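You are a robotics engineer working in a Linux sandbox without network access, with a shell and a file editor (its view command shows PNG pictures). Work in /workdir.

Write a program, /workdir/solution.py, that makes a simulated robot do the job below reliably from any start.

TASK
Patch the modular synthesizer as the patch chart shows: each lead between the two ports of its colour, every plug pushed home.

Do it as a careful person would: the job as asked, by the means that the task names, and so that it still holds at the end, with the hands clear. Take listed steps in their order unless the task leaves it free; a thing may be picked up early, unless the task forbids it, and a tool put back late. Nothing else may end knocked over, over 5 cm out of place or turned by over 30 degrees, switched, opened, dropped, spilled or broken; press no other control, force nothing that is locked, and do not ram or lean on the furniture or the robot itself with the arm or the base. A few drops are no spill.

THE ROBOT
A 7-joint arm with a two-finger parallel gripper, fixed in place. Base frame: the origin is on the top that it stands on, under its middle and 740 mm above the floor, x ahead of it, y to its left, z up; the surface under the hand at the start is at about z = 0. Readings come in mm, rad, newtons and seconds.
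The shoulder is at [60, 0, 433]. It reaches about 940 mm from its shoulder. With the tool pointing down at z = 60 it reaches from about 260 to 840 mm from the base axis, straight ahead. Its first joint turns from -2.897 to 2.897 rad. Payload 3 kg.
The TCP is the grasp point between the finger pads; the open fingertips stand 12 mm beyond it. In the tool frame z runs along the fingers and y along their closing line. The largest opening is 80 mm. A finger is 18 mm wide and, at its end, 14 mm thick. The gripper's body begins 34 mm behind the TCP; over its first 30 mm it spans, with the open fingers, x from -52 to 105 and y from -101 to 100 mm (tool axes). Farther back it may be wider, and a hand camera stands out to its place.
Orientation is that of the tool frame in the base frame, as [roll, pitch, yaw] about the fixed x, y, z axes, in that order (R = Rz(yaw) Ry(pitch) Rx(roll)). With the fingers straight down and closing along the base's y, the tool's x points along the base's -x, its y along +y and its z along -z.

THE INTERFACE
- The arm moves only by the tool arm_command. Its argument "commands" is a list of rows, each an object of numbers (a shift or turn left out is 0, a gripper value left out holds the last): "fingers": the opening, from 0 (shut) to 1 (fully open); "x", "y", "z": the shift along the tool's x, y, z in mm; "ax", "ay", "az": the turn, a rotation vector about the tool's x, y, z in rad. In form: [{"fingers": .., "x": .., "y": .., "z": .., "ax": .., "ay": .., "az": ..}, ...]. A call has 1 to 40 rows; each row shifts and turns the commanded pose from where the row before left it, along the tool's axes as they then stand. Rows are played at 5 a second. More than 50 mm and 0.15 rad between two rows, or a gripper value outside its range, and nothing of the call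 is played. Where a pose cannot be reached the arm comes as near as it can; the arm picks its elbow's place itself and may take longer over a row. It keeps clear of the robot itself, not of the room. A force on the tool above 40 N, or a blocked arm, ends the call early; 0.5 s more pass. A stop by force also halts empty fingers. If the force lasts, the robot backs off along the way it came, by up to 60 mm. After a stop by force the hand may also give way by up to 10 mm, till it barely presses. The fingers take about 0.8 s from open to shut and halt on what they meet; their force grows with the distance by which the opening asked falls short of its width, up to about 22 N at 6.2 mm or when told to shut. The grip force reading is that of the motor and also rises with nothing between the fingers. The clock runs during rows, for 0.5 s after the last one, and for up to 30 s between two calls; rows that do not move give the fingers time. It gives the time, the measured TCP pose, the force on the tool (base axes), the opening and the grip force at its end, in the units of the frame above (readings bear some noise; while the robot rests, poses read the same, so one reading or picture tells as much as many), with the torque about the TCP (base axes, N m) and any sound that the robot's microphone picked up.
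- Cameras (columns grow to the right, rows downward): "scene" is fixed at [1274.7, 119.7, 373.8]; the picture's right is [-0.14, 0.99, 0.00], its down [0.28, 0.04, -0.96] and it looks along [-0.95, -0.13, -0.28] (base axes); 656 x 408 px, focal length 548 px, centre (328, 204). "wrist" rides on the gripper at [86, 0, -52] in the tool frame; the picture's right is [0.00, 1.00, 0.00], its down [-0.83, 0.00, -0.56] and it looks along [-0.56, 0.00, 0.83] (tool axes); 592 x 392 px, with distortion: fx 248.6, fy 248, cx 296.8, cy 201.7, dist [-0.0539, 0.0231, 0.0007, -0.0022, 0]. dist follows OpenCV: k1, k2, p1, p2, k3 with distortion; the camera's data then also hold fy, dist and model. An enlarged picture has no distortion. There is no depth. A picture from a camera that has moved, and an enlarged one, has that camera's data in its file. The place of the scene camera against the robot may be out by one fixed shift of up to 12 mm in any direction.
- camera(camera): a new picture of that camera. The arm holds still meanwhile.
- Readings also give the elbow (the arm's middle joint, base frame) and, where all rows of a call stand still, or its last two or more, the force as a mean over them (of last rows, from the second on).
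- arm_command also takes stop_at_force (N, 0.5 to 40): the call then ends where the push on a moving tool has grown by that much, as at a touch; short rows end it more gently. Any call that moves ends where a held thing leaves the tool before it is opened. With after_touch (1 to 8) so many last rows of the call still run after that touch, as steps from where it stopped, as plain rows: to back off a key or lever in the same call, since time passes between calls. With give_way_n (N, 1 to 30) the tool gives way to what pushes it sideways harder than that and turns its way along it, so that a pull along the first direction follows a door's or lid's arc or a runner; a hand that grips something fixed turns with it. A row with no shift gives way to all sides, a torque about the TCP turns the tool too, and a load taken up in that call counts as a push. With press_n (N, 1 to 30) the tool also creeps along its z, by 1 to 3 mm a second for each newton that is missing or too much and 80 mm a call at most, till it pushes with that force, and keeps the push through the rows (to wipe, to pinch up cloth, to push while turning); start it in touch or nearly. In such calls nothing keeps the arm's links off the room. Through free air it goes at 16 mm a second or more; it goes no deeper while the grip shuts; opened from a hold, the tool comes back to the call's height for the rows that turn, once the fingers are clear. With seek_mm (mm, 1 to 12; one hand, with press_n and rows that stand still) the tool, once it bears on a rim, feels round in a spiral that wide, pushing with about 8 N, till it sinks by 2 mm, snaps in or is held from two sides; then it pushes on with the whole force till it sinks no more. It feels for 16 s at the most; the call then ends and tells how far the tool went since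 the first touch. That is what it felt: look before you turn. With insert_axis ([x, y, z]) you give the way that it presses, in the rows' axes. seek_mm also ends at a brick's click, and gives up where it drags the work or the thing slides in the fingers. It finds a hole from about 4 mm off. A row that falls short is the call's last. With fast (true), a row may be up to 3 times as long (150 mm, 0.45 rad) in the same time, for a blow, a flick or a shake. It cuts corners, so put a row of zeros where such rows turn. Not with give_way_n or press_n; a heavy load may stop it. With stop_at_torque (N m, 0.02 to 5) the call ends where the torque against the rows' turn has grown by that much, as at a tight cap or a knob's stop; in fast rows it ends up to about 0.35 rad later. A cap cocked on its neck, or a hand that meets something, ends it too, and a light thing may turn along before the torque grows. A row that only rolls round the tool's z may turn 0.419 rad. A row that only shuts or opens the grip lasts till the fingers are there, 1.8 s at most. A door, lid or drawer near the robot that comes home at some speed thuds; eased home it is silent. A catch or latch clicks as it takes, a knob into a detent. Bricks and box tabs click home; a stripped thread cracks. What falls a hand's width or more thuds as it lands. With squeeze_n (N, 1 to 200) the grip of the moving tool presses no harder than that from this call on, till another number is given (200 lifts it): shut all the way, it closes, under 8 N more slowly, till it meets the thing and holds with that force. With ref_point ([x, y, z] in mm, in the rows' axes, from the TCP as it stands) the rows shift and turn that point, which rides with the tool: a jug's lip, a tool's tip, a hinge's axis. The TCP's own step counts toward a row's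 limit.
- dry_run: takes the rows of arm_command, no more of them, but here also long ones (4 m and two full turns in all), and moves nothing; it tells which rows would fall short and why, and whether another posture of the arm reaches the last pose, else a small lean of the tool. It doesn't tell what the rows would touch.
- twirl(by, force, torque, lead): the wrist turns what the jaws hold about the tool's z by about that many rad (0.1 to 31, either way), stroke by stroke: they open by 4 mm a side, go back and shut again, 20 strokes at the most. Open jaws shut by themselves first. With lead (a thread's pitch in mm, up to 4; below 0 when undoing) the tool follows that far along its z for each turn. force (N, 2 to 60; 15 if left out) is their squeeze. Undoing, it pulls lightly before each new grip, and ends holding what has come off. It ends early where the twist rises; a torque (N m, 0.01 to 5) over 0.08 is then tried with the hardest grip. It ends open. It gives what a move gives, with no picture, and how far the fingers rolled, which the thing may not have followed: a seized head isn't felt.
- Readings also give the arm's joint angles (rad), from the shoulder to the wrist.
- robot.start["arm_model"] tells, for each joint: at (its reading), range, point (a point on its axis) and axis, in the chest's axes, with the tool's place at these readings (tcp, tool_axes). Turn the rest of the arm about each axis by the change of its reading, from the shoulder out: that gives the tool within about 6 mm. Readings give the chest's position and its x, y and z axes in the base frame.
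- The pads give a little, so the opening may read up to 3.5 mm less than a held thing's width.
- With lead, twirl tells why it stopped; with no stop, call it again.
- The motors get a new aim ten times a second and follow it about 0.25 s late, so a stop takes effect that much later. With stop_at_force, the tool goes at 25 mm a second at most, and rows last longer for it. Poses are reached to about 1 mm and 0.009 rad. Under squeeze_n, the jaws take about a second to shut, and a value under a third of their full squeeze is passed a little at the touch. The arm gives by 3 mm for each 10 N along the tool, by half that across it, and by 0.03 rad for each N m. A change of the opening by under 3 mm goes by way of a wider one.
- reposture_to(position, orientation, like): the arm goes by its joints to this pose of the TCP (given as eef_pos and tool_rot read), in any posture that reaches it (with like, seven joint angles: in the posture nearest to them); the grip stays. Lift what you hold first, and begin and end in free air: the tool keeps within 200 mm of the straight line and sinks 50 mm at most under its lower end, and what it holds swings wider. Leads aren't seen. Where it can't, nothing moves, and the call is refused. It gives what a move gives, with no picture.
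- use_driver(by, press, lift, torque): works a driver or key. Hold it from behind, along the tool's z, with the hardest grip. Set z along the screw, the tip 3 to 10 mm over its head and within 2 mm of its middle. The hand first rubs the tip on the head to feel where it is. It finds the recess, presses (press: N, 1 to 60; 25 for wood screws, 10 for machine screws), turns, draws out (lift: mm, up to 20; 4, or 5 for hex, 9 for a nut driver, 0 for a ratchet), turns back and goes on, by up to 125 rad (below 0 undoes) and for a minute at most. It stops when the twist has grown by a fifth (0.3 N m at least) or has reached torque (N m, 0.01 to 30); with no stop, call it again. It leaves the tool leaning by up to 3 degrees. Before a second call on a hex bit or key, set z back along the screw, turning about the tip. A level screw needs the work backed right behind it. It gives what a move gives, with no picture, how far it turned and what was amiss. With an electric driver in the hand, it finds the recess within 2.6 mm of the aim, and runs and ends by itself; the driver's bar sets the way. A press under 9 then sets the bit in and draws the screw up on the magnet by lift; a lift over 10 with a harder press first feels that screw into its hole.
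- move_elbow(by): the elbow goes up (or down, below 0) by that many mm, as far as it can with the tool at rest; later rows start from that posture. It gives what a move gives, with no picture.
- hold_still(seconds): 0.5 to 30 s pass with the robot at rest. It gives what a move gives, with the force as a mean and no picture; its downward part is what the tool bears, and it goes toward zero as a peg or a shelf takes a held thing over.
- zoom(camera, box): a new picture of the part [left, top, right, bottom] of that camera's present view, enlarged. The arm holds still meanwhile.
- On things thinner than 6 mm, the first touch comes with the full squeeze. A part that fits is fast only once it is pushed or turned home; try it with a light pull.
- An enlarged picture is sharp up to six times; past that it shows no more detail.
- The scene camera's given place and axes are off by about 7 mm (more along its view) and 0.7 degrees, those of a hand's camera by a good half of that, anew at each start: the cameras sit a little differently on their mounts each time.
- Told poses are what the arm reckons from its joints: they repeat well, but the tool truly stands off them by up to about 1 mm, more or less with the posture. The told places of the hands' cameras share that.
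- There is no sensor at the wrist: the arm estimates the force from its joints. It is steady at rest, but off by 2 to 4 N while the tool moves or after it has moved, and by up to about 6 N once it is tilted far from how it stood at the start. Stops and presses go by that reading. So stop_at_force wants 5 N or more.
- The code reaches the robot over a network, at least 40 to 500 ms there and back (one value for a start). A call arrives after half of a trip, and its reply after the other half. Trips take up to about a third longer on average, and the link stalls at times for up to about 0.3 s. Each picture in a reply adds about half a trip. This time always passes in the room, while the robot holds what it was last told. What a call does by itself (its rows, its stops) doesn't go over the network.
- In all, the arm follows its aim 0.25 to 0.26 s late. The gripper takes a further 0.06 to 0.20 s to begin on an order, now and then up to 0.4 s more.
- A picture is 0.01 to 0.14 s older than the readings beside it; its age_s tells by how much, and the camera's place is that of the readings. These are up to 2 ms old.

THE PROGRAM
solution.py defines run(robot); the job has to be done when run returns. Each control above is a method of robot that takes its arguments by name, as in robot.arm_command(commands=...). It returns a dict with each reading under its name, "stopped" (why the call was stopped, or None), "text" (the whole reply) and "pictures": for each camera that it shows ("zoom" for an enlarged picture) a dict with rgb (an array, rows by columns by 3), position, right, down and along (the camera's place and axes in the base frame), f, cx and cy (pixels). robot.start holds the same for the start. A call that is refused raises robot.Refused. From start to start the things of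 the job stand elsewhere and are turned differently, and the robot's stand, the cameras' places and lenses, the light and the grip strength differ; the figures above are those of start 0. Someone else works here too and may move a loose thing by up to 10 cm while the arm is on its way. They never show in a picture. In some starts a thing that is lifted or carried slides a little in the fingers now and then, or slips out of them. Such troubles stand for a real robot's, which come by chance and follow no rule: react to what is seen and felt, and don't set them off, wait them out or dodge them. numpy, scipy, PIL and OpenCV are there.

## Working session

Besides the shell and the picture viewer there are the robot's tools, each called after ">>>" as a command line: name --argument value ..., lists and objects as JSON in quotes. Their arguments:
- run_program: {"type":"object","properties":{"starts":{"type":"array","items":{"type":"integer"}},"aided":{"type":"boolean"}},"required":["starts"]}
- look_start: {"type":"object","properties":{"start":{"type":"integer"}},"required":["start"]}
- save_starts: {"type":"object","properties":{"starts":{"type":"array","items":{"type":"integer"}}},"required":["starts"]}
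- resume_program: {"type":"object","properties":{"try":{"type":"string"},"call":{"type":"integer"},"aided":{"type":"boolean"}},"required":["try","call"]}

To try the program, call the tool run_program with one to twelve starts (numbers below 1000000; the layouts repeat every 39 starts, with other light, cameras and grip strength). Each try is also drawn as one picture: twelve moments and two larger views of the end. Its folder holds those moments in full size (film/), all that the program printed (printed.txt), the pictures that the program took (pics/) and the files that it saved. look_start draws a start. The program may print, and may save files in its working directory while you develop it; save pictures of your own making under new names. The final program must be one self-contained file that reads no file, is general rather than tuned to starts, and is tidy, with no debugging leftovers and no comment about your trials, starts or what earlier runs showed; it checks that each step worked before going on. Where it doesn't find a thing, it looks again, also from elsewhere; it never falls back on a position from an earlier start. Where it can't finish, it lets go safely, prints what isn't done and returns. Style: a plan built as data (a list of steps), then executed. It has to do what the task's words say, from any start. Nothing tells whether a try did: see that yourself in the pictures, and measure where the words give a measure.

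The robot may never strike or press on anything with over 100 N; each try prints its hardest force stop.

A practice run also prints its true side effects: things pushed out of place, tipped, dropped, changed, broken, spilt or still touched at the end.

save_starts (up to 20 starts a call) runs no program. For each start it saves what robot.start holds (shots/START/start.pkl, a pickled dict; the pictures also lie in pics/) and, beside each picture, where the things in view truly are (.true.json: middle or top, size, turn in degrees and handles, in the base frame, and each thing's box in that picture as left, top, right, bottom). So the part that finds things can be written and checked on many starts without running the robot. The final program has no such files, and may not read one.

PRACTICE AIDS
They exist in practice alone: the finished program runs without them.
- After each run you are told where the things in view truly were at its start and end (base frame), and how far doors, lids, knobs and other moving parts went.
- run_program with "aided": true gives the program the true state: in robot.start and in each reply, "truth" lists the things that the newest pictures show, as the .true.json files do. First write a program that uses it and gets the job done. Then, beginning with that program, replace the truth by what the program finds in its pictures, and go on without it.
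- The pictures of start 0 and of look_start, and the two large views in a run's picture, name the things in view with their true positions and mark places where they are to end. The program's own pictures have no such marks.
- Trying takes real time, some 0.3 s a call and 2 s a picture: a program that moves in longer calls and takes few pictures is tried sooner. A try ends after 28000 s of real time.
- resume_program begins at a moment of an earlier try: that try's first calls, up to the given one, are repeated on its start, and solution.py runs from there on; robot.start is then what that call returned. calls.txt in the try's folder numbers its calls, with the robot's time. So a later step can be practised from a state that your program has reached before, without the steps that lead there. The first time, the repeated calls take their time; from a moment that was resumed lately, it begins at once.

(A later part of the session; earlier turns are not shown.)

View /workdir/view/scenes2.png

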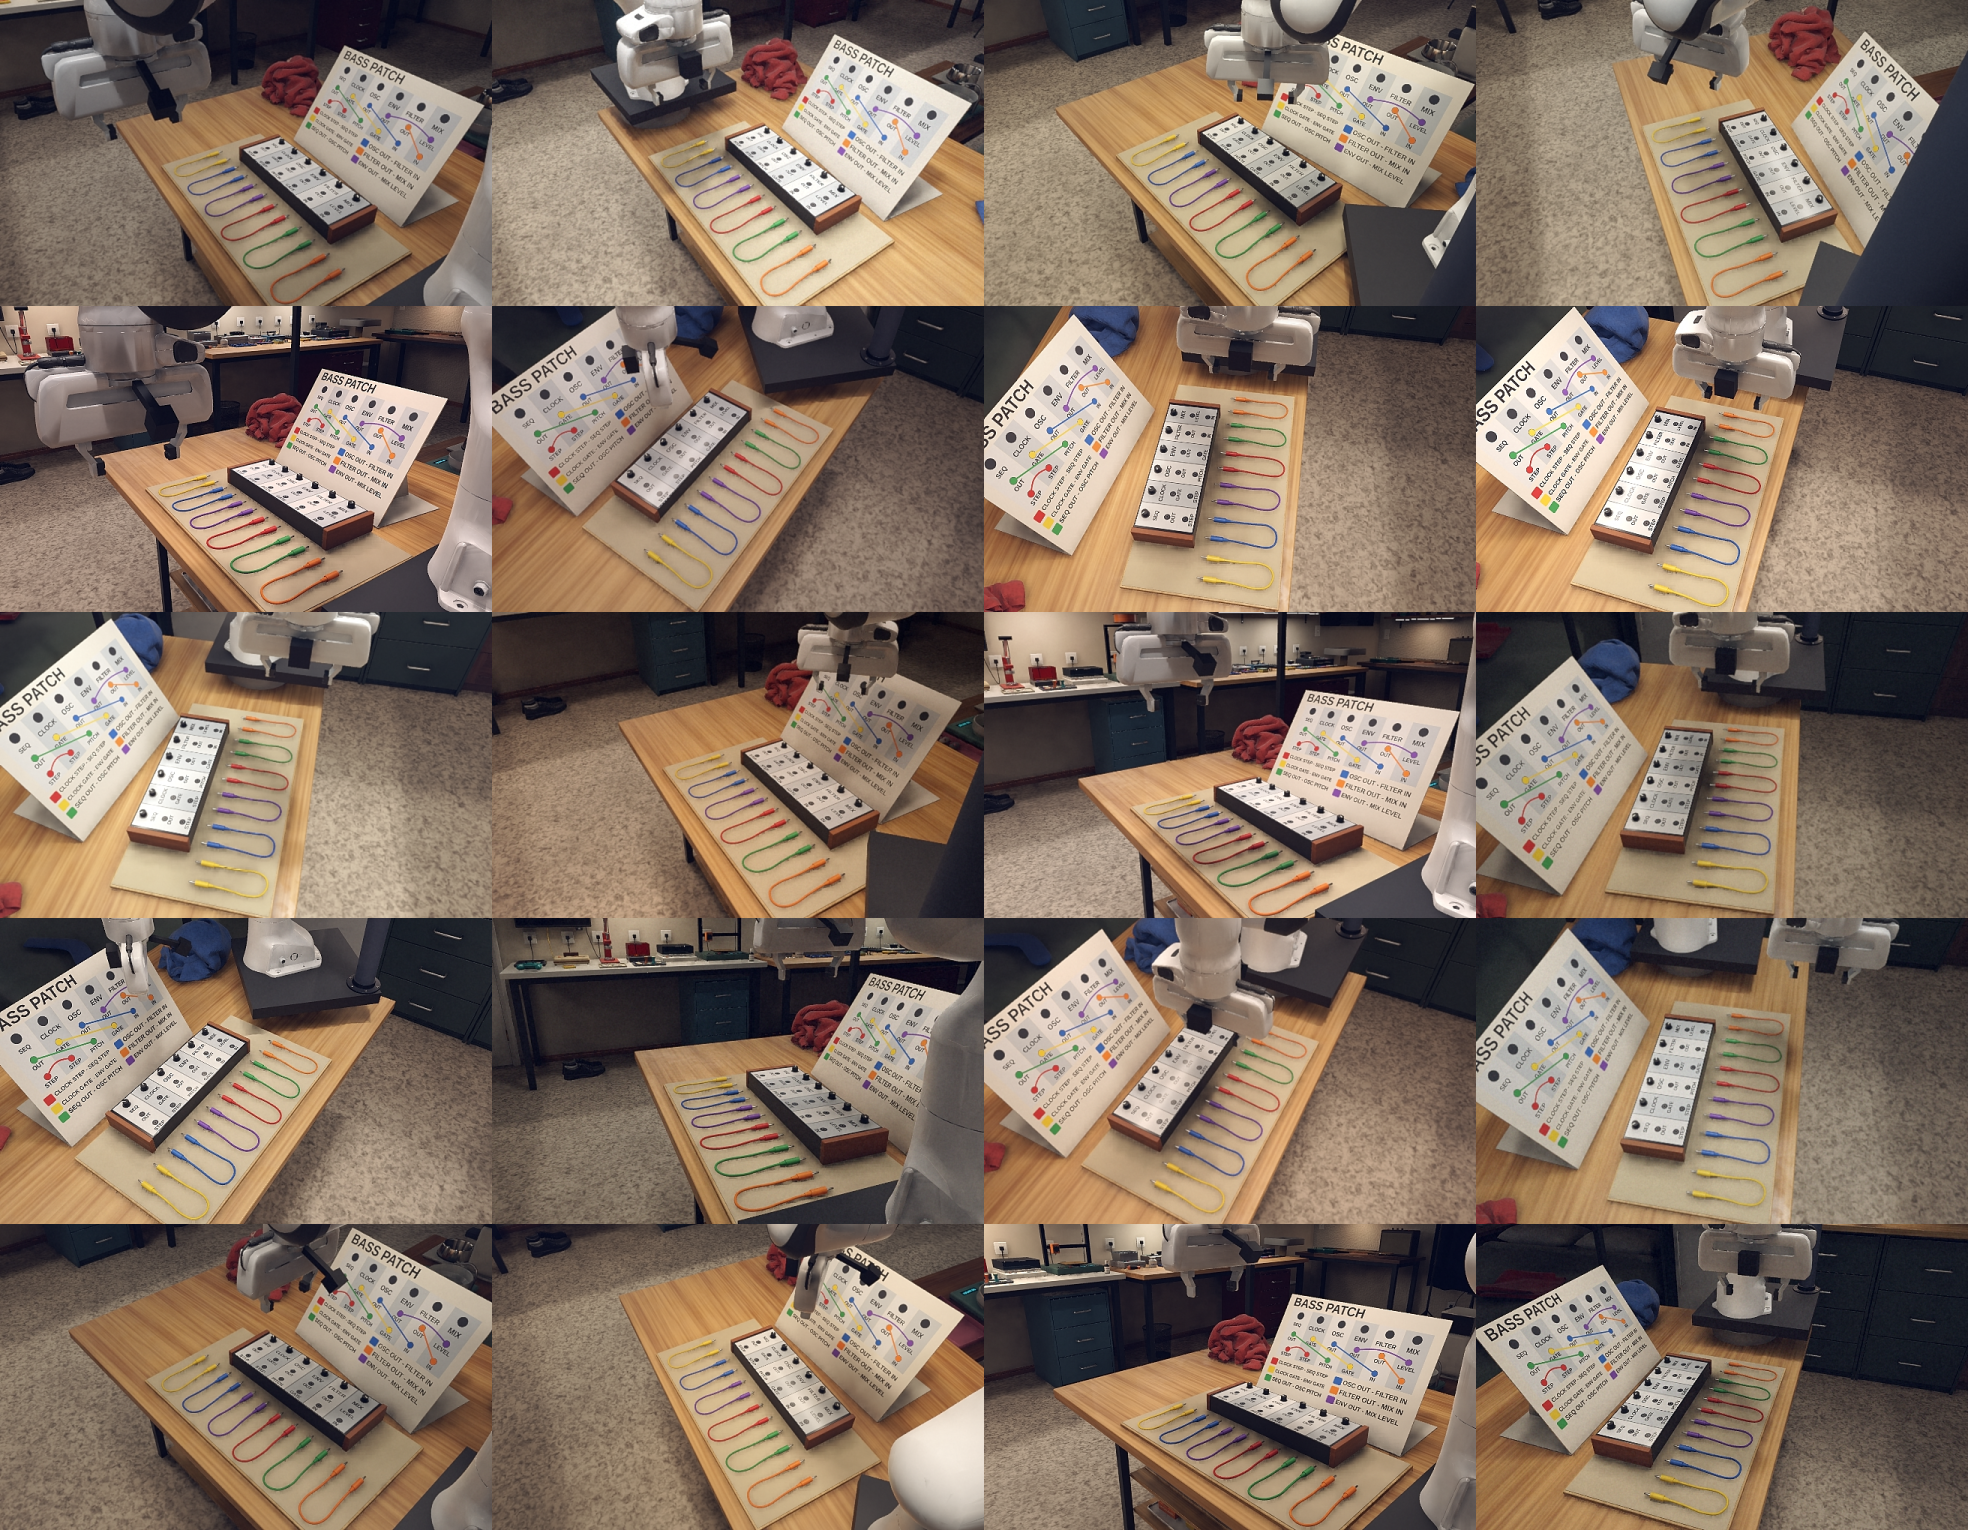

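```bash
mkdir -p /workdir/dev; cd /workdir; cat > dev/base.py <<'EOF'
import numpy as np, cv2, pickle
from scipy.spatial.transform import Rotation as Rot
np.set_printoptions(precision=2, suppress=True, linewidth=160)
Z=np.array([0,0,1.])
def unit(v): v=np.asarray(v,float); return v/np.linalg.norm(v)
def frame(z,x):
    z=unit(z); x=unit(np.asarray(x,float)-z*np.dot(x,z)); return np.column_stack([x,np.cross(z,x),z])
class A:
    def __init__(s,robot):
        s.r=robot; s.last=robot.start; s.n=0; s.log=[]
    @property
    def p(s): return np.array(s.last['eef_pos'],float)
    @property
    def R(s): return Rot.from_euler('xyz',s.last['tool_rot']).as_matrix()
    def rows(s,p,R,step=45,turn=0.14,p0=None,R0=None,fingers=None):
        p0=s.p if p0 is None else p0; R0=s.R if R0 is None else R0
        p=np.asarray(p,float)
        rv=Rot.from_matrix(R0.T@R).as_rotvec()
        n=max(1,int(np.ceil(max(np.linalg.norm(p-p0)/step,np.linalg.norm(rv)/turn))))
        out=[]
        for i in range(n):
            Ri=R0@Rot.from_rotvec(rv*i/n).as_matrix()
            d=Ri.T@(p-p0)/n
            row=dict(x=float(d[0]),y=float(d[1]),z=float(d[2]),ax=float(rv[0]/n),ay=float(rv[1]/n),az=float(rv[2]/n))
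            if fingers is not None: row['fingers']=fingers
            out.append(row)
        return out
    def cmd(s,rows,**k):
        s.last=s.r.arm_command(commands=rows,**k); return s.last
    def go(s,p,R=None,step=45,turn=0.14,fingers=None,**k):
        R=s.R if R is None else R
        rows=s.rows(p,R,step,turn,fingers=fingers)
        for i in range(0,len(rows),40):
            s.cmd(rows[i:i+40],**k)
            if s.last['stopped']: break
        print('go',np.asarray(p),'err',s.p-p,'rot %.3f'%Rot.from_matrix(s.R.T@R).magnitude(),'F',s.last['ft_force'],'q',s.last['joint angles'],s.last['stopped'])
    def fingers(s,w,**k):
        s.cmd([dict(fingers=w/80)],**k); print('fingers',s.last['gripper_width'],s.last['gripper_force'],s.last['ft_force'])
    def keep(s,name,res,key):
        pic=res['pictures'][key]; cv2.imwrite(name+'.png',pic['rgb'][:,:,::-1])
        pickle.dump(dict(pic=pic,p=s.p,R=s.R),open(name+'.pkl','wb')); return pic
    def cam(s,name,c='wrist'): return s.keep(name,s.r.camera(camera=c),c)
    def zoom(s,name,c,box): return s.keep(name,s.r.zoom(camera=c,box=[float(b) for b in box]),'zoom')
    def zoomat(s,name,c,P,w):
        pic=s.r.start['pictures'][c] if c=='scene' and 'scene' in s.r.start['pictures'] else s.r.camera(camera=c)['pictures'][c]
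        d=np.asarray(P)-pic['position']; H,W=pic['rgb'].shape[:2]
        u=pic['cx']+pic['f']*d@pic['right']/(d@pic['along']); v=pic['cy']+pic['f']*d@pic['down']/(d@pic['along'])
        h=w*H/W; u=np.clip(u,w/2,W-w/2); v=np.clip(v,h/2,H-h/2)
        return s.zoom(name,c,[u-w/2,v-h/2,u+w/2,v+h/2])
EOF
cat > dev/e1.py <<'EOF'
def run(robot):
    a=A(robot)
    print({k:v for k,v in robot.start.items() if k=='truth'})
    R=frame([0,0,-1],[-1,0,0])
    a.go([462,-100,330],R)
    print(a.last['text'], list(a.last['pictures']))
    # camera straight down
    Rd=R@Rot.from_rotvec([0,0.597,0]).as_matrix()
    a.go([500,-100,250],Rd)
    a.cam('top')
    z=a.zoom('topz','wrist',[200,130,400,262]); print({k:(v if k!='rgb' else v.shape) for k,v in z.items()})
    z=a.zoom('topz2','wrist',[250,150,350,250]); print({k:(v if k!='rgb' else v.shape) for k,v in z.items()})
    a.go([450,-30,120],R)
    a.cam('low')
    a.zoomat('plugz','wrist',[473,-29,17],100)
    a.zoomat('jackz','wrist',[473,-120,50],100)
    a.zoomat('hand','scene',[450,-30,170],220)
    R2=frame([0,0,-1],[0,1,0])
    a.go([450,0,120],R2,fingers=0.15)
    a.zoomat('hand2','scene',[450,20,190],220)
    a.cam('low2')
    a.zoomat('synth','scene',[640,-130,40],110)
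EOF
cat dev/base.py dev/e1.py > solution.py
```

```text
(no output)
```

>>> run_program --starts '[0]' --aided true

```text
start 0: the program ran to its end; ended at 11 s after 16 calls; force stops 0; side effects: none; picture: runs/004_start0/film.png
truly, at the start (base frame, mm): red patch lead middle [451.0, 52.0, 14.0]; red plug middle [473.0, -29.0, 17.0], turned 180.0 degrees; red plug middle [429.0, -29.0, 17.0], turned -180.0 degrees; yellow patch lead middle [715.0, 51.0, 14.0]; yellow plug middle [737.0, -29.0, 17.0], turned 180.0 degrees; yellow plug middle [693.0, -29.0, 17.0], turned -180.0 degrees; green patch lead middle [363.0, 52.0, 14.0]; green plug middle [385.0, -29.0, 17.0], turned 180.0 degrees; green plug middle [341.0, -29.0, 17.0], turned -180.0 degrees; blue patch lead middle [627.0, 51.0, 14.0]; blue plug middle [649.0, -29.0, 17.0], turned 180.0 degrees; blue plug middle [605.0, -29.0, 17.0], turned -180.0 degrees; orange patch lead middle [275.0, 51.0, 14.0]; orange plug middle [297.0, -29.0, 17.0], turned 180.0 degrees; orange plug middle [253.0, -29.0, 17.0], turned -180.0 degrees; purple patch lead middle [539.0, 51.0, 14.0]
truly, at the end (base frame, mm): red patch lead middle [451.0, 52.0, 14.0]; red plug middle [473.0, -29.0, 17.0], turned 180.0 degrees; red plug middle [429.0, -29.0, 17.0], turned -180.0 degrees; yellow patch lead middle [715.0, 51.0, 14.0]; yellow plug middle [737.0, -29.0, 17.0], turned 180.0 degrees; yellow plug middle [693.0, -29.0, 17.0], turned -180.0 degrees; green patch lead middle [363.0, 52.0, 14.0]; green plug middle [385.0, -29.0, 17.0], turned 180.0 degrees; green plug middle [341.0, -29.0, 17.0], turned -180.0 degrees; blue patch lead middle [627.0, 51.0, 14.0]; blue plug middle [649.0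, -29.0, 17.0], turned 180.0 degrees; blue plug middle [605.0, -29.0, 17.0], turned -180.0 degrees; orange patch lead middle [275.0, 51.0, 14.0]; orange plug middle [297.0, -29.0, 17.0], turned 180.0 degrees; orange plug middle [253.0, -29.0, 17.0], turned -180.0 degrees; purple patch lead middle [539.0, 51.0, 14.0]
, 50.0], 'yaw': -180.0, 'tilt': 90, 'foot_top_z': [11.0, 22.0]}, {'name': 'blue patch lead', 'centre': [627.0, 51.0, 14.0], 'corners': [[605.0, -6.0, 16.0], [649.0, -6.0, 16.0], [645.0, 94.0, 13.0], [611.0, 92.0, 13.0]], 'top_z': 16.0}, {'name': 'blue plug', 'centre': [649.0, -29.0, 17.0], 'size': [11.0, 11.0, 50.0], 'yaw': 180.0, 'tilt': 90, 'foot_top_z': [11.0, 22.0]}, {'name': 'blue plug', 'centre': [605.0, -29.0, 17.0], 'size': [11.0, 11.0, 50.0], 'yaw': -180.0, 'tilt': 90, 'foot_top_z': [11.0, 22.0]}, {'name': 'orange patch lead', 'centre': [275.0, 51.0, 14.0], 'corners': [[253.0, -6.0, 16.0], [297.0, -6.0, 16.0], [294.0, 89.0, 13.0], [259.0, 93.0, 13.0]], 'top_z': 16.0}, {'name': 'orange plug', 'centre': [297.0, -29.0, 17.0], 'size': [11.0, 11.0, 50.0], 'yaw': 180.0, 'tilt': 90, 'foot_top_z': [11.0, 22.0]}, {'name': 'orange plug', 'centre': [253.0, -29.0, 17.0], 'size': [11.0, 11.0, 50.0], 'yaw': -180.0, 'tilt': 90, 'foot_top_z': [11.0, 22.0]}, {'name': 'purple patch lead', 'centre': [539.0, 51.0, 14.0], 'corners': [[517.0, -6.0, 16.0], [561.0, -6.0, 16.0], [558.0, 89.0, 13.0], [523.0, 92.0, 13.0]], 'top_z': 16.0}]}
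go [ 462 -100  330] err [-0.6  0.8 -0.2] rot 0.005 F [0.1, -1.3, -1.5] q [-0.426, -0.253, 0.19, 2.635, 0.063, 0.756, -0.286] None
clock: 1.6
eef_pos: [461.4, -99.2, 329.8]
tool_rot: [-3.137, 0.0, 3.14]
ft_force: [0.1, -1.3, -1.5]
wrist_torque: [0.02, -0.1, -0.19]
gripper_width: 80.1
gripper_force: 0.2
joint angles: [-0.426, -0.253, 0.19, 2.635, 0.063, 0.756, -0.286]
elbow: [66.1, 14.9, 759.0]
joints allow a turn about the tool's z of: [2.967, -3.491]
chest position: [-0.0, 0.0, 432.9]
chest axes: [[1.0, 0.0, 0.0], [0.0, 1.0, 0.0], [0.0, 0.0, 1.0]] []
go [ 500 -100  250] err [ 0.  -0.3  0. ] rot 0.001 F [1.6, 0.1, -1.1] q [-0.393, 0.332, 0.218, 2.101, -0.169, 1.314, -0.073] None
{'position': array([456.8, -99.5, 341.2]), 'right': array([-0.,  1., -0.]), 'down': array([1., 0., 0.]), 'along': array([ 0., -0., -1.]), 'f': 726.6, 'cx': 285.4, 'cy': 213.3, 'age_s': 0.047, 'rgb': (393, 592, 3)}
{'position': array([456.8, -99.5, 341.2]), 'right': array([-0.,  1., -0.]), 'down': array([1., 0., 0.]), 'along': array([ 0., -0., -1.]), 'f': 968.1, 'cx': 283.0, 'cy': 203.1, 'age_s': 0.038, 'rgb': (393, 592, 3)}
go [450 -30 120] err [0.2 0.4 1. ] rot 0.003 F [0.2, 0.1, 0.6] q [-0.246, 0.351, 0.098, 2.69, -0.323, 0.11, 0.168] None
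go [450   0 120] err [ 0.5  0.1 -0.4] rot 0.010 F [-0.1, 0.3, 0.2] q [0.108, 0.353, -0.049, 2.697, 0.276, 0.093, 1.361] None
```

```bash
cd /workdir; ls -R runs/004_start0 | head -70; cat runs/004_start0/calls.txt; cat > dev/mont.py <<'EOF'
import sys, cv2, numpy as np
def mont(files,out,cols=3,w=None):
    ims=[cv2.imread(f) if isinstance(f,str) else f for f in files]
    w=w or max(i.shape[1] for i in ims)
    ims=[cv2.resize(i,(w,int(i.shape[0]*w/i.shape[1])),interpolation=cv2.INTER_AREA if i.shape[1]>w else cv2.INTER_CUBIC) for i in ims]
    h=max(i.shape[0] for i in ims)
    rows=-(-len(ims)//cols); o=np.zeros((rows*h,cols*w,3),np.uint8)
    for k,i in enumerate(ims):
        y,x=k//cols*h,k%cols*w; o[y:y+i.shape[0],x:x+w]=i
        if isinstance(files[k],str): cv2.putText(o,files[k].split('/')[-1][:-4],(x+3,y+14),0,0.5,(0,255,255),1)
    cv2.imwrite(out,o)
if __name__=='__main__':
    mont(sys.argv[4:],sys.argv[1],int(sys.argv[2]),int(sys.argv[3]) or None)
EOF
D=runs/004_start0; python3 dev/mont.py view/m.png 3 0 $D/{top,topz,topz2,low,plugz,jackz,hand,hand2,synth}.png
```

```text
runs/004_start0:
calls.txt
film
film.png
hand.pkl
hand.png
hand2.pkl
hand2.png
jackz.pkl
jackz.png
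low.pkl
low.png
low2.pkl
low2.png
pics
plugz.pkl
plugz.png
printed.txt
solution.py
synth.pkl
synth.png
top.pkl
top.png
topz.pkl
topz.png
topz2.pkl
topz2.png

runs/004_start0/film:
00_0s.png
01_0s.png
02_6s.png
03_6s.png
04_6s.png
05_6s.png
06_11s.png
07_11s.png
08_11s.png
09_11s.png
10_11s.png
11_11s.png

runs/004_start0/pics:
000_scene.json
000_scene.png
000_wrist.json
000_wrist.png
003_wrist.json
003_wrist.png
004_zoom.json
004_zoom.png
005_zoom.json
005_zoom.png
008_wrist.json
008_wrist.png
009_wrist.json
009_wrist.png
010_zoom.json
010_zoom.png
011_wrist.json
011_wrist.png
012_zoom.json
012_zoom.png
013_zoom.json
013_zoom.png
015_zoom.json
015_zoom.png
016_wrist.json
016_wrist.png
018_zoom.json
1 1.6 s arm_command
2 3.3 s arm_command
3 3.5 s camera
4 3.8 s zoom
5 4.0 s zoom
6 5.8 s arm_command
7 6.0 s camera
8 6.3 s camera
9 6.5 s zoom
10 6.8 s camera
11 7.1 s zoom
12 7.4 s zoom
13 10.6 s arm_command
14 10.7 s zoom
15 11.0 s camera
16 11.3 s zoom
```

View /workdir/view/m.png

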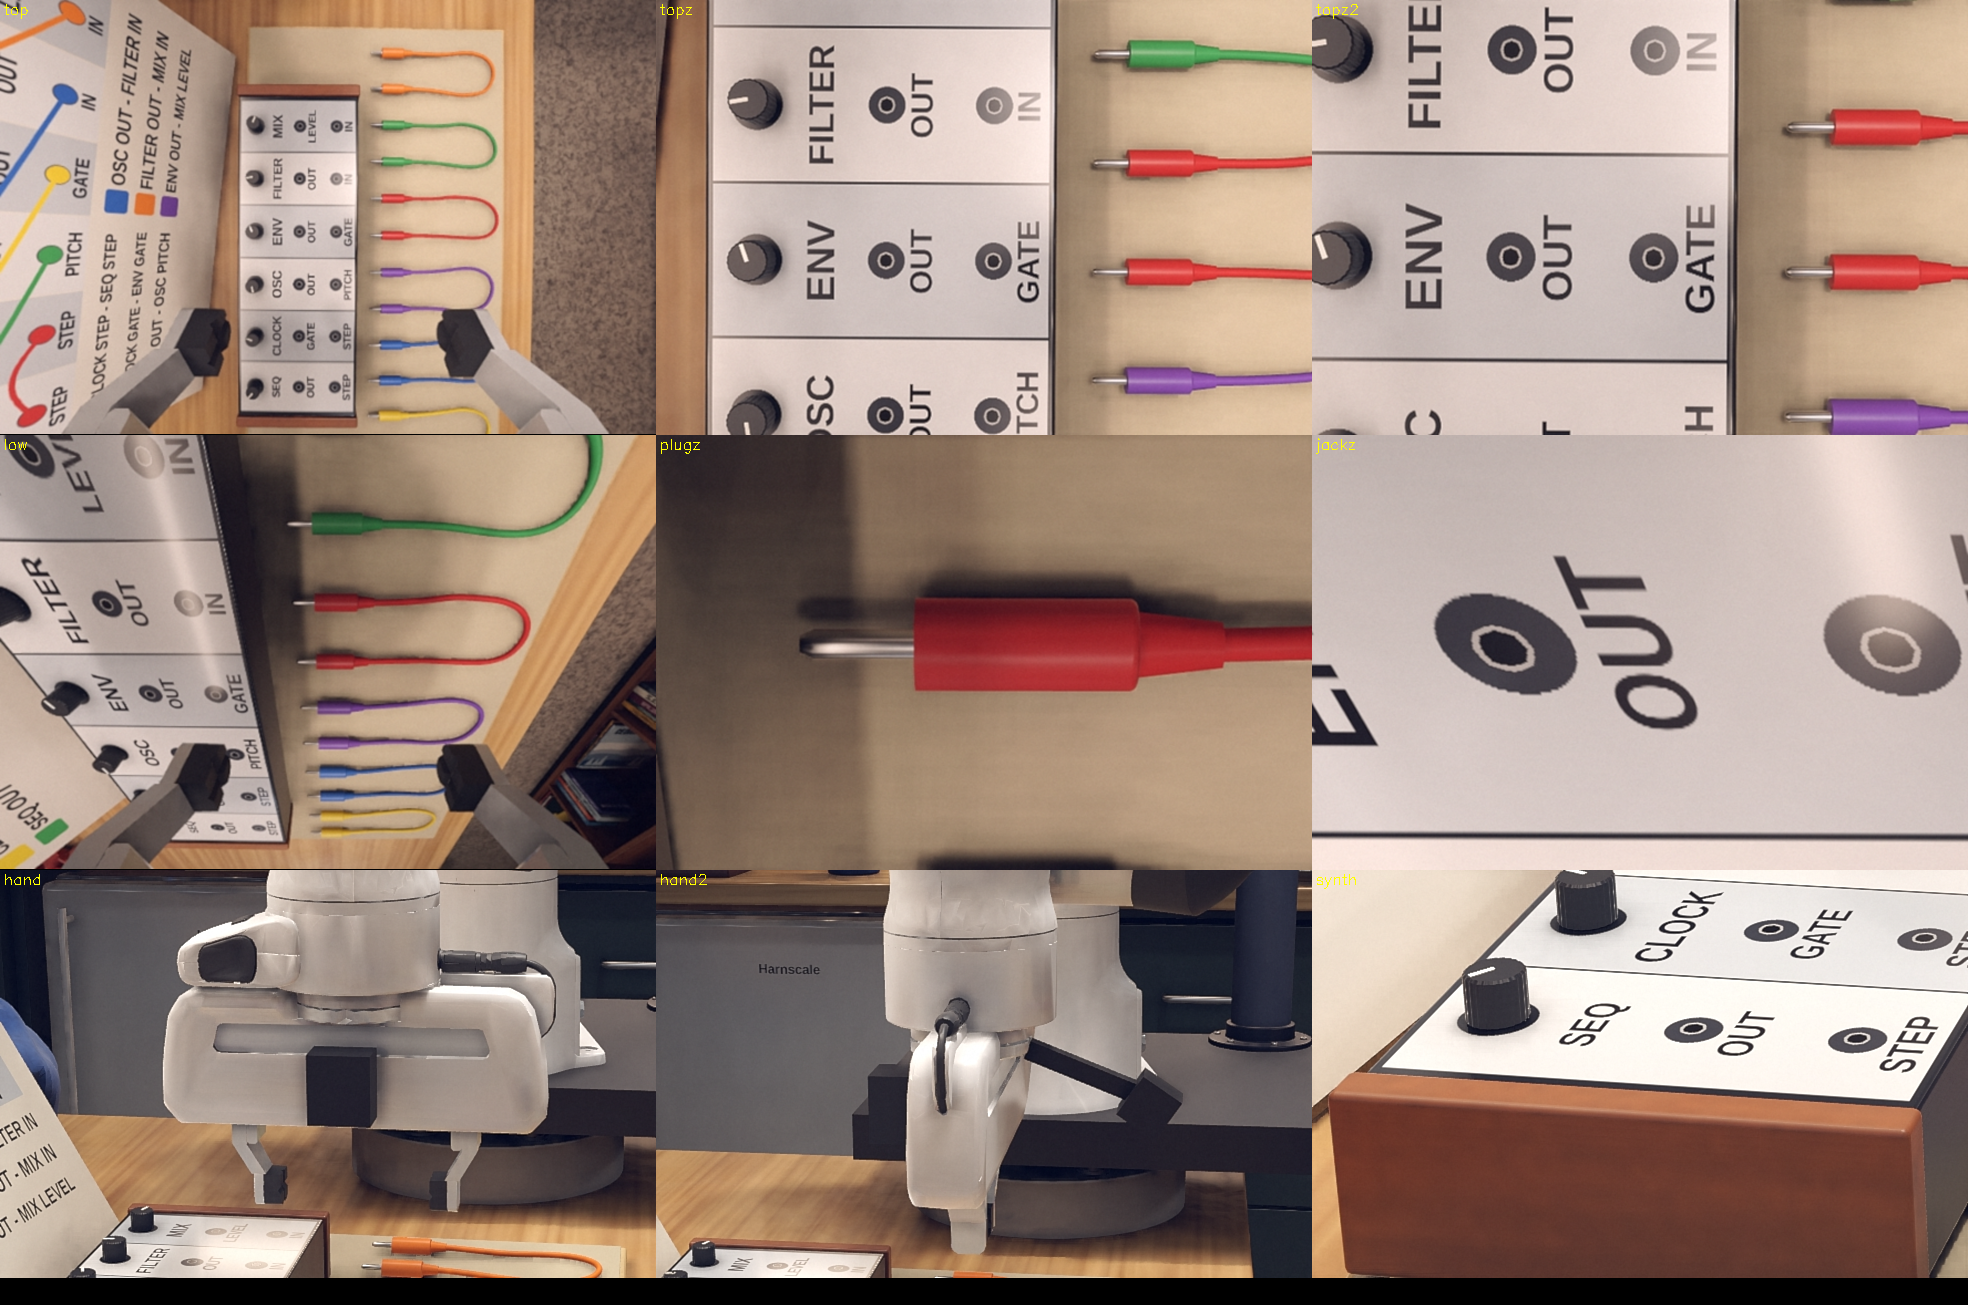

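```bash
cd /workdir; cat > dev/e2.py <<'EOF'
def run(robot):
    a=A(robot)
    R=frame([0,0,-1],[-1,0,0])
    a.go([600,0,300],R)
    a.zoom('padL','wrist',[140,270,240,336])
    a.zoom('padR','wrist',[380,270,480,336])
    # side view: tool y toward the scene camera
    d=unit([1274-600,120-0,0]); R2=frame([0,0,-1],np.cross(Z,d))
    a.go([600,0,330],R2)
    a.zoomat('side','scene',[600,20,380],170)
    a.zoomat('sidef','scene',[600,0,340],110)
    a.go([600,0,330],frame([0,0,-1],np.cross(Z,d)+d*0.7))
    a.zoomat('obl','scene',[600,0,340],110)
    # grasp yellow far plug, camera toward tip (-y)
    R3=frame([0,0,-1],[0,-1,0])
    a.go([737,-27,200],frame([0,0,-1],[-1,0,0]))
    a.go([737,-27,100],R3,fingers=0.35)
    a.go([737,-27,24],R3,step=20)
    a.fingers(0)
    a.zoomat('g0','scene',[715,20,50],220)
    a.cam('g0w')
    for i,z in enumerate((60,100,150,220,330)):
        a.go([737,-27,z],R3,step=15)
        a.zoomat('l%d'%i,'scene',[715,20,z/2+10],260+z/2)
    robot.hold_still(seconds=2)
    a.zoomat('l5','scene',[715,20,z/2+10],260+z/2)
    R4=frame([0,1,-0.2],[0,-1,0])
    a.go([700,40,330],R4)
    a.zoomat('l6','scene',[715,20,z/2+30],260+z/2)
    a.go([700,40,130],R4,step=15)
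    a.zoomat('l7','scene',[715,20,100],300)
EOF
cat dev/base.py dev/e2.py > solution.py
```

```text
(no output)
```

>>> run_program --starts '[0]'

```text
start 0: the program ran to its end; ended at 38 s after 30 calls; force stops 0; side effects: wj yellow lead a is still touched; picture: runs/005_start0/film.png
truly, at the start (base frame, mm): red patch lead middle [451.0, 52.0, 14.0]; red plug middle [473.0, -29.0, 17.0], turned 180.0 degrees; red plug middle [429.0, -29.0, 17.0], turned -180.0 degrees; yellow patch lead middle [715.0, 51.0, 14.0]; yellow plug middle [737.0, -29.0, 17.0], turned 180.0 degrees; yellow plug middle [693.0, -29.0, 17.0], turned -180.0 degrees; green patch lead middle [363.0, 52.0, 14.0]; green plug middle [385.0, -29.0, 17.0], turned 180.0 degrees; green plug middle [341.0, -29.0, 17.0], turned -180.0 degrees; blue patch lead middle [627.0, 51.0, 14.0]; blue plug middle [649.0, -29.0, 17.0], turned 180.0 degrees; blue plug middle [605.0, -29.0, 17.0], turned -180.0 degrees; orange patch lead middle [275.0, 51.0, 14.0]; orange plug middle [297.0, -29.0, 17.0], turned 180.0 degrees; orange plug middle [253.0, -29.0, 17.0], turned -180.0 degrees; purple patch lead middle [539.0, 51.0, 14.0]
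truly, at the end (base frame, mm): red patch lead middle [451.0, 52.0, 14.0]; yellow patch lead middle [686.0, 119.0, 136.0]; yellow plug middle [700.0, 47.0, 126.0], turned -174.0 degrees; yellow plug middle [665.0, 101.0, 34.0], turned 102.0 degrees; green patch lead middle [363.0, 52.0, 14.0]; green plug middle [341.0, -29.0, 17.0], turned -180.0 degrees; blue patch lead middle [627.0, 51.0, 14.0]; blue plug middle [649.0, -29.0, 17.0], turned 180.0 degrees; blue plug middle [605.0, -29.0, 17.0], turned -180.0 degrees; orange patch lead middle [275.0, 51.0, 14.0]; orange plug middle [297.0, -29.0, 17.0], turned 180.0 degrees; orange plug middle [253.0, -29.0, 17.0], turned -180.0 degrees; purple patch lead middle [539.0, 51.0, 14.0]; purple plug middle [561.0, -29.0, 17.0], turned 180.0 degrees; purple plug middle [517.0, -29.0, 17.0], turned -180.0 degrees; beige project board middle [495.0, -45.0, 6.0], turned 180.0 degrees
go [600   0 300] err [-0.3  1.   0. ] rot 0.002 F [0.0, -0.4, -1.0] q [-0.264, 0.161, 0.267, 2.239, -0.065, 0.749, 0.049] None
go [600   0 330] err [-0.1 -0.8  0.2] rot 0.005 F [0.4, 0.3, -1.1] q [-0.162, 0.103, 0.161, 2.222, -0.019, 0.815, 1.407] None
go [600   0 330] err [0.4 0.3 0. ] rot 0.004 F [0.8, 0.6, -0.5] q [-0.122, 0.108, 0.124, 2.213, -0.016, 0.826, 2.018] None
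go [737 -27 200] err [ 0.  -0.4  0. ] rot 0.004 F [-0.2, 1.4, -0.1] q [-0.36, 0.724, 0.367, 1.681, -0.337, 0.799, 0.155] None
go [737 -27 100] err [-0.4 -0.5  0.8] rot 0.003 F [0.6, 0.1, -0.1] q [-0.517, 1.0, 0.548, 1.592, -0.698, 0.752, -1.218] None
go [737 -27  24] err [ 0.5 -0.5  0.7] rot 0.005 F [1.2, 1.2, -0.9] q [-0.454, 1.164, 0.473, 1.477, -0.73, 0.682, -1.213] None
fingers 9.9 22.2 [1.0, 1.8, -0.8]
go [737 -27  60] err [-0.3 -0.1  0.4] rot 0.004 F [0.9, 1.9, -0.9] q [-0.478, 1.08, 0.501, 1.538, -0.709, 0.712, -1.223] None
go [737 -27 100] err [ 0.6  0.4 -0.4] rot 0.006 F [0.6, 0.1, -1.2] q [-0.503, 0.998, 0.532, 1.587, -0.679, 0.749, -1.236] None
go [737 -27 150] err [-0.3 -0.1  0. ] rot 0.006 F [-0.1, 0.2, -0.7] q [-0.559, 0.908, 0.602, 1.635, -0.654, 0.812, -1.237] None
go [737 -27 220] err [-0.4 -0.5  0.3] rot 0.006 F [2.5, 0.8, -2.2] q [-0.597, 0.778, 0.66, 1.669, -0.588, 0.899, -1.269] None
go [737 -27 330] err [ 0.3 -0.3  0.4] rot 0.005 F [1.6, 0.3, -3.2] q [-0.668, 0.632, 0.773, 1.628, -0.483, 1.079, -1.328] None
go [700  40 330] err [-0.4 -0.5 -0.1] rot 0.007 F [1.7, 2.1, -2.7] q [-1.159, 1.222, 1.227, 1.738, 0.29, 1.08, -1.902] None
go [700  40 130] err [-0.2 -0.2 -0.4] rot 0.002 F [0.0, 2.7, -2.2] q [-0.997, 1.504, 1.005, 1.513, 0.188, 1.073, -2.1] None
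```

```bash
cd /workdir; D=runs/005_start0; python3 dev/mont.py view/m.png 4 500 $D/{padL,side,sidef,obl,g0,g0w,l0,l1,l2,l3,l4,l5,l6,l7}.png
```

```text
(no output)
```

View /workdir/view/m.png

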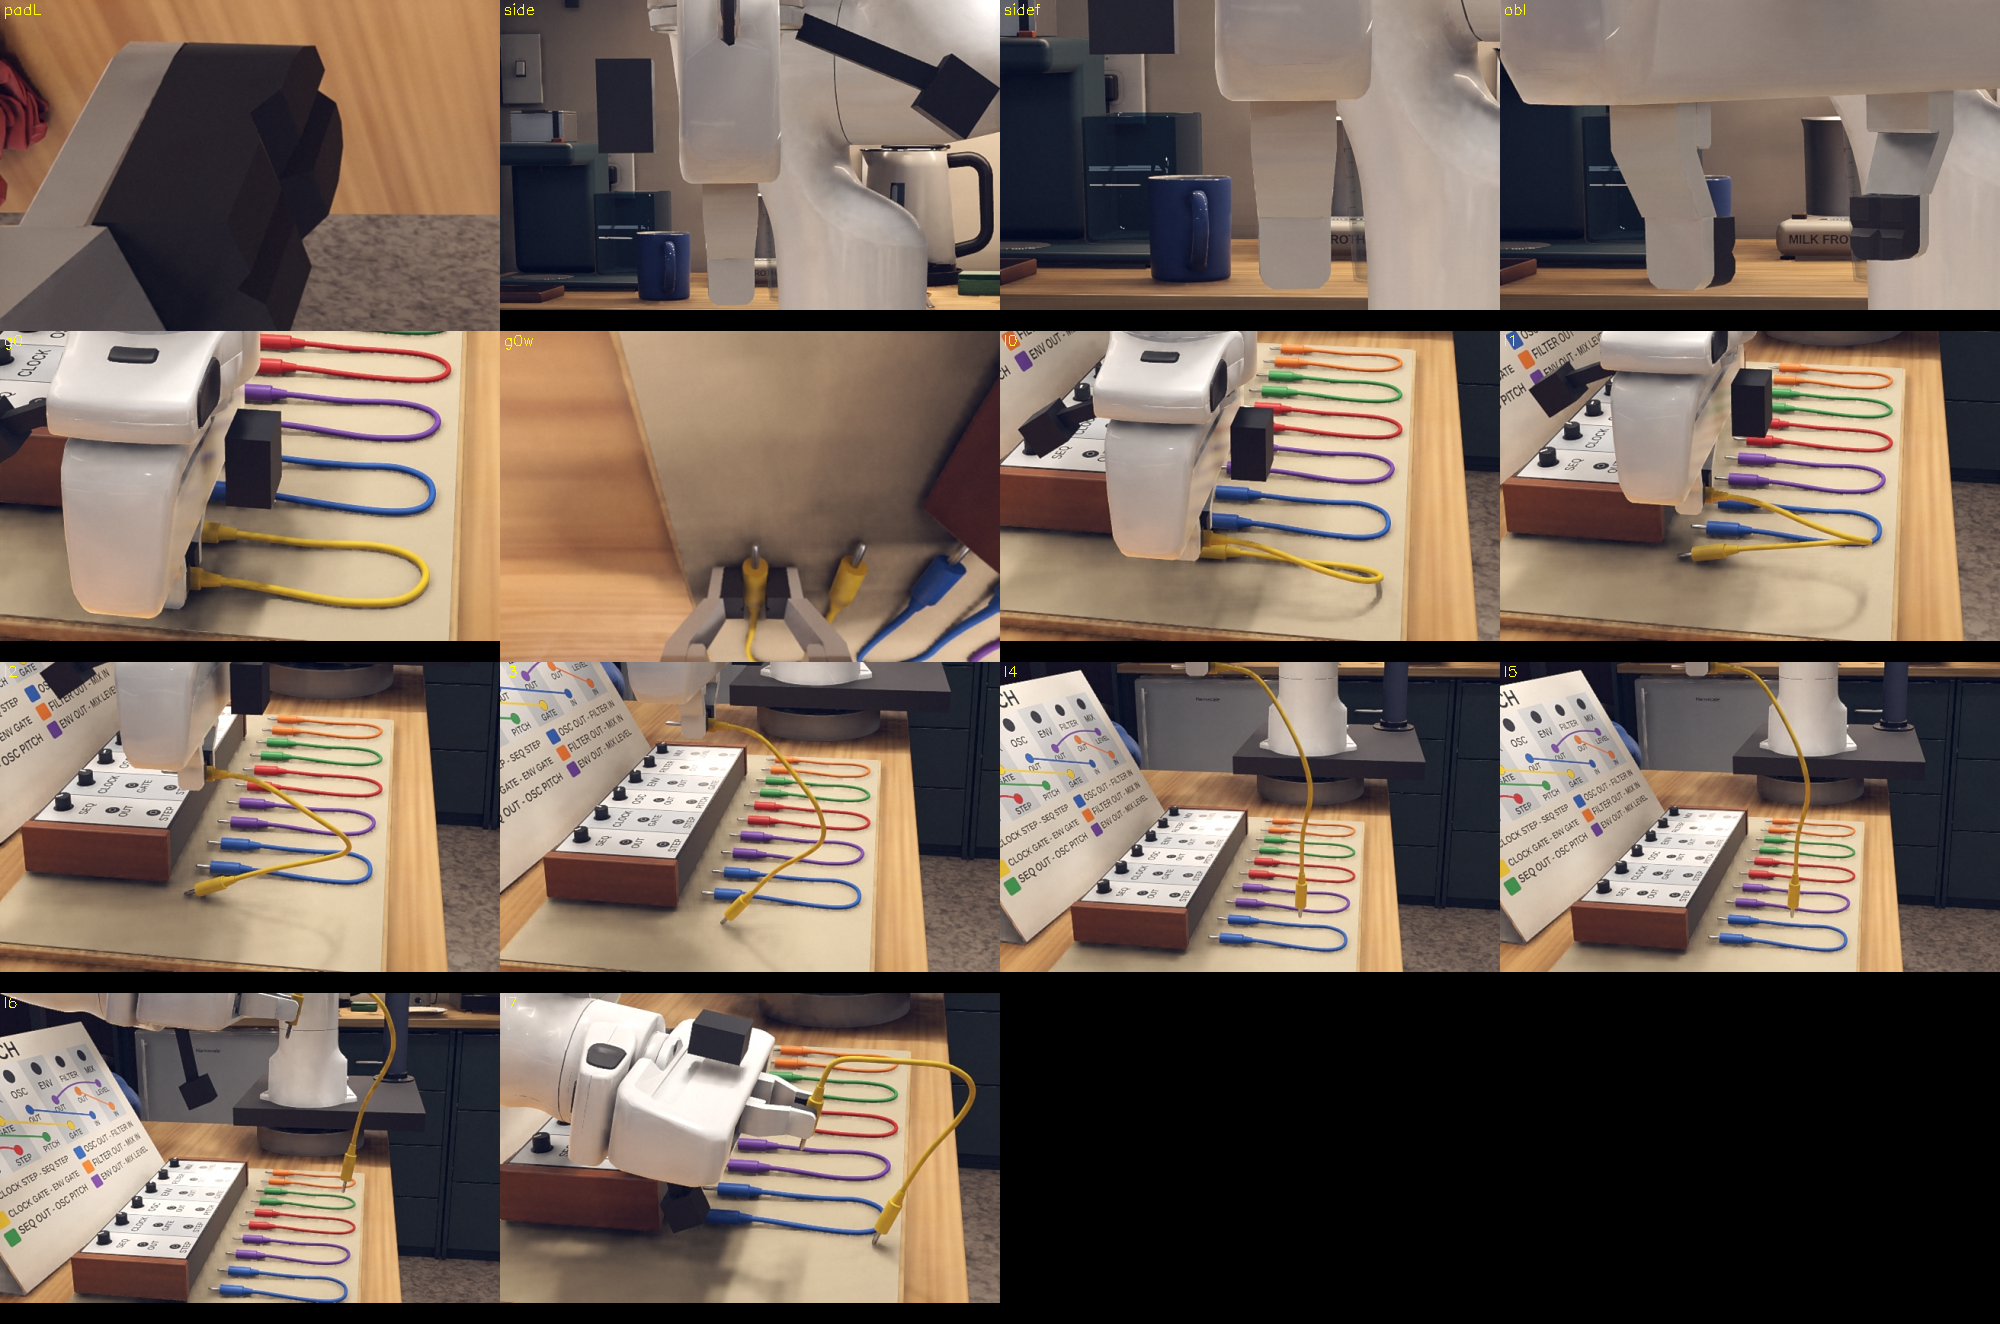

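```bash
cd /workdir; python3 -m pip list 2>/dev/null | head -40; cat > dev/e3.py <<'EOF'
def campose(c,look,up):
    """tool pose for a camera at c looking at look, picture-up toward up"""
    al=unit(np.asarray(look,float)-c); dn=-unit(np.asarray(up,float)-al*np.dot(up,al)); rt=np.cross(dn,al)
    C=np.column_stack([rt,dn,al]); Ct=np.column_stack([[0,1,0],[-0.8267,0,-0.5627],[-0.5627,0,0.8267]])
    R=C@Ct.T; return np.asarray(c,float)-R@[86,0,-52],R
def run(robot):
    import time
    a=A(robot); t=time.time()
    a.go([480,-60,330],frame([0,0,-1],[-1,0,0]))
    V=[([495,-110,300],[495,-110,50],[-1,0,0]),([380,-110,260],[495,-110,50],[-1,0,0]),([495,-20,300],[495,-110,50],[-1,1,0]),([495,-110,300],[495,-110,50],[0,1,0]),([495,-150,300],[495,-100,50],[0,-1,0]),([495,-110,360],[495,-200,50],[-1,0,0])]
    for i,(c,l,u) in enumerate(V):
        p,R=campose(np.array(c,float),l,u)
        if i==4: a.go([480,-60,300],frame([0,0,-1],[-1,0,0]))
        a.go(p,R)
        a.cam('v%d'%i)
        a.zoomat('z%d'%i,'wrist',[495,-115,50],296)
    a.zoomat('s0','scene',[495,-115,50],220)
    print(time.time()-t)
EOF
cat dev/base.py dev/e3.py > solution.py
```

```text
(no output)
```

>>> run_program --starts '[0]'

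```text
start 0: the program ran to its end; ended at 24 s after 27 calls; force stops 0; side effects: none; picture: runs/006_start0/film.png
truly, at the start (base frame, mm): red patch lead middle [451.0, 52.0, 14.0]; red plug middle [473.0, -29.0, 17.0], turned 180.0 degrees; red plug middle [429.0, -29.0, 17.0], turned -180.0 degrees; yellow patch lead middle [715.0, 51.0, 14.0]; yellow plug middle [737.0, -29.0, 17.0], turned 180.0 degrees; yellow plug middle [693.0, -29.0, 17.0], turned -180.0 degrees; green patch lead middle [363.0, 52.0, 14.0]; green plug middle [385.0, -29.0, 17.0], turned 180.0 degrees; green plug middle [341.0, -29.0, 17.0], turned -180.0 degrees; blue patch lead middle [627.0, 51.0, 14.0]; blue plug middle [649.0, -29.0, 17.0], turned 180.0 degrees; blue plug middle [605.0, -29.0, 17.0], turned -180.0 degrees; orange patch lead middle [275.0, 51.0, 14.0]; orange plug middle [297.0, -29.0, 17.0], turned 180.0 degrees; orange plug middle [253.0, -29.0, 17.0], turned -180.0 degrees; purple patch lead middle [539.0, 51.0, 14.0]
truly, at the end (base frame, mm): red patch lead middle [451.0, 52.0, 14.0]; red plug middle [473.0, -29.0, 17.0], turned 180.0 degrees; red plug middle [429.0, -29.0, 17.0], turned -180.0 degrees; yellow patch lead middle [715.0, 51.0, 14.0]; yellow plug middle [737.0, -29.0, 17.0], turned 180.0 degrees; yellow plug middle [693.0, -29.0, 17.0], turned -180.0 degrees; green patch lead middle [363.0, 52.0, 14.0]; green plug middle [385.0, -29.0, 17.0], turned 180.0 degrees; green plug middle [341.0, -29.0, 17.0], turned -180.0 degrees; blue patch lead middle [627.0, 51.0, 14.0]; blue plug middle [649.0, -29.0, 17.0], turned 180.0 degrees; blue plug middle [605.0, -29.0, 17.0], turned -180.0 degrees; orange patch lead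 middle [275.0, 51.0, 14.0]; orange plug middle [297.0, -29.0, 17.0], turned 180.0 degrees; orange plug middle [253.0, -29.0, 17.0], turned -180.0 degrees; purple patch lead middle [539.0, 51.0, 14.0]
go [480 -60 330] err [-0.9  0.8  0.3] rot 0.002 F [-0.2, -0.9, -1.1] q [-0.377, -0.227, 0.241, 2.604, 0.075, 0.759, -0.195] None
go [ 536.84 -110.    208.62] err [ 0.86 -0.7  -0.22] rot 0.006 F [1.0, -1.1, 0.3] q [-0.367, 0.506, 0.19, 1.95, -0.195, 1.299, -0.065] None
go [ 460.59 -110.    199.94] err [0.81 0.7  0.26] rot 0.003 F [0.4, 0.5, -0.2] q [-0.475, 0.131, 0.201, 2.613, -0.11, 0.494, -0.175] None
go [525.47 -77.93 223.73] err [-0.67 -0.17  0.07] rot 0.005 F [-0.1, 0.6, -0.3] q [-0.367, 0.337, 0.201, 2.164, -0.059, 1.079, 0.71] None
go [ 495.   -151.84  208.62] err [0.3  0.34 0.18] rot 0.005 F [0.1, 2.2, -0.5] q [-0.644, 0.302, 0.152, 2.314, 0.611, 0.927, 0.609] None
go [480 -60 300] err [ 0.1 -0.1 -0.1] rot 0.008 F [0.5, 1.1, 0.6] q [-0.429, -0.154, 0.293, 2.62, 0.07, 0.677, -0.197] None
go [495.   -91.06 218.6 ] err [0.8  0.56 0.1 ] rot 0.005 F [-0.3, 0.4, 0.1] q [-0.403, 0.136, 0.253, 2.546, -0.864, 0.583, -0.962] None
go [ 536.84 -135.48  272.24] err [-0.44 -0.42 -0.24] rot 0.011 F [-0.3, -1.2, 0.5] q [-0.346, 0.387, 0.201, 1.962, -0.382, 1.4, 0.134] None
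37.07091307640076
```

```bash
cd /workdir; D=runs/006_start0; python3 dev/mont.py view/m.png 3 0 $D/{v0,z0,z1,z2,z3,z4,v5,v4,s0}.png
```

```text
(no output)
```

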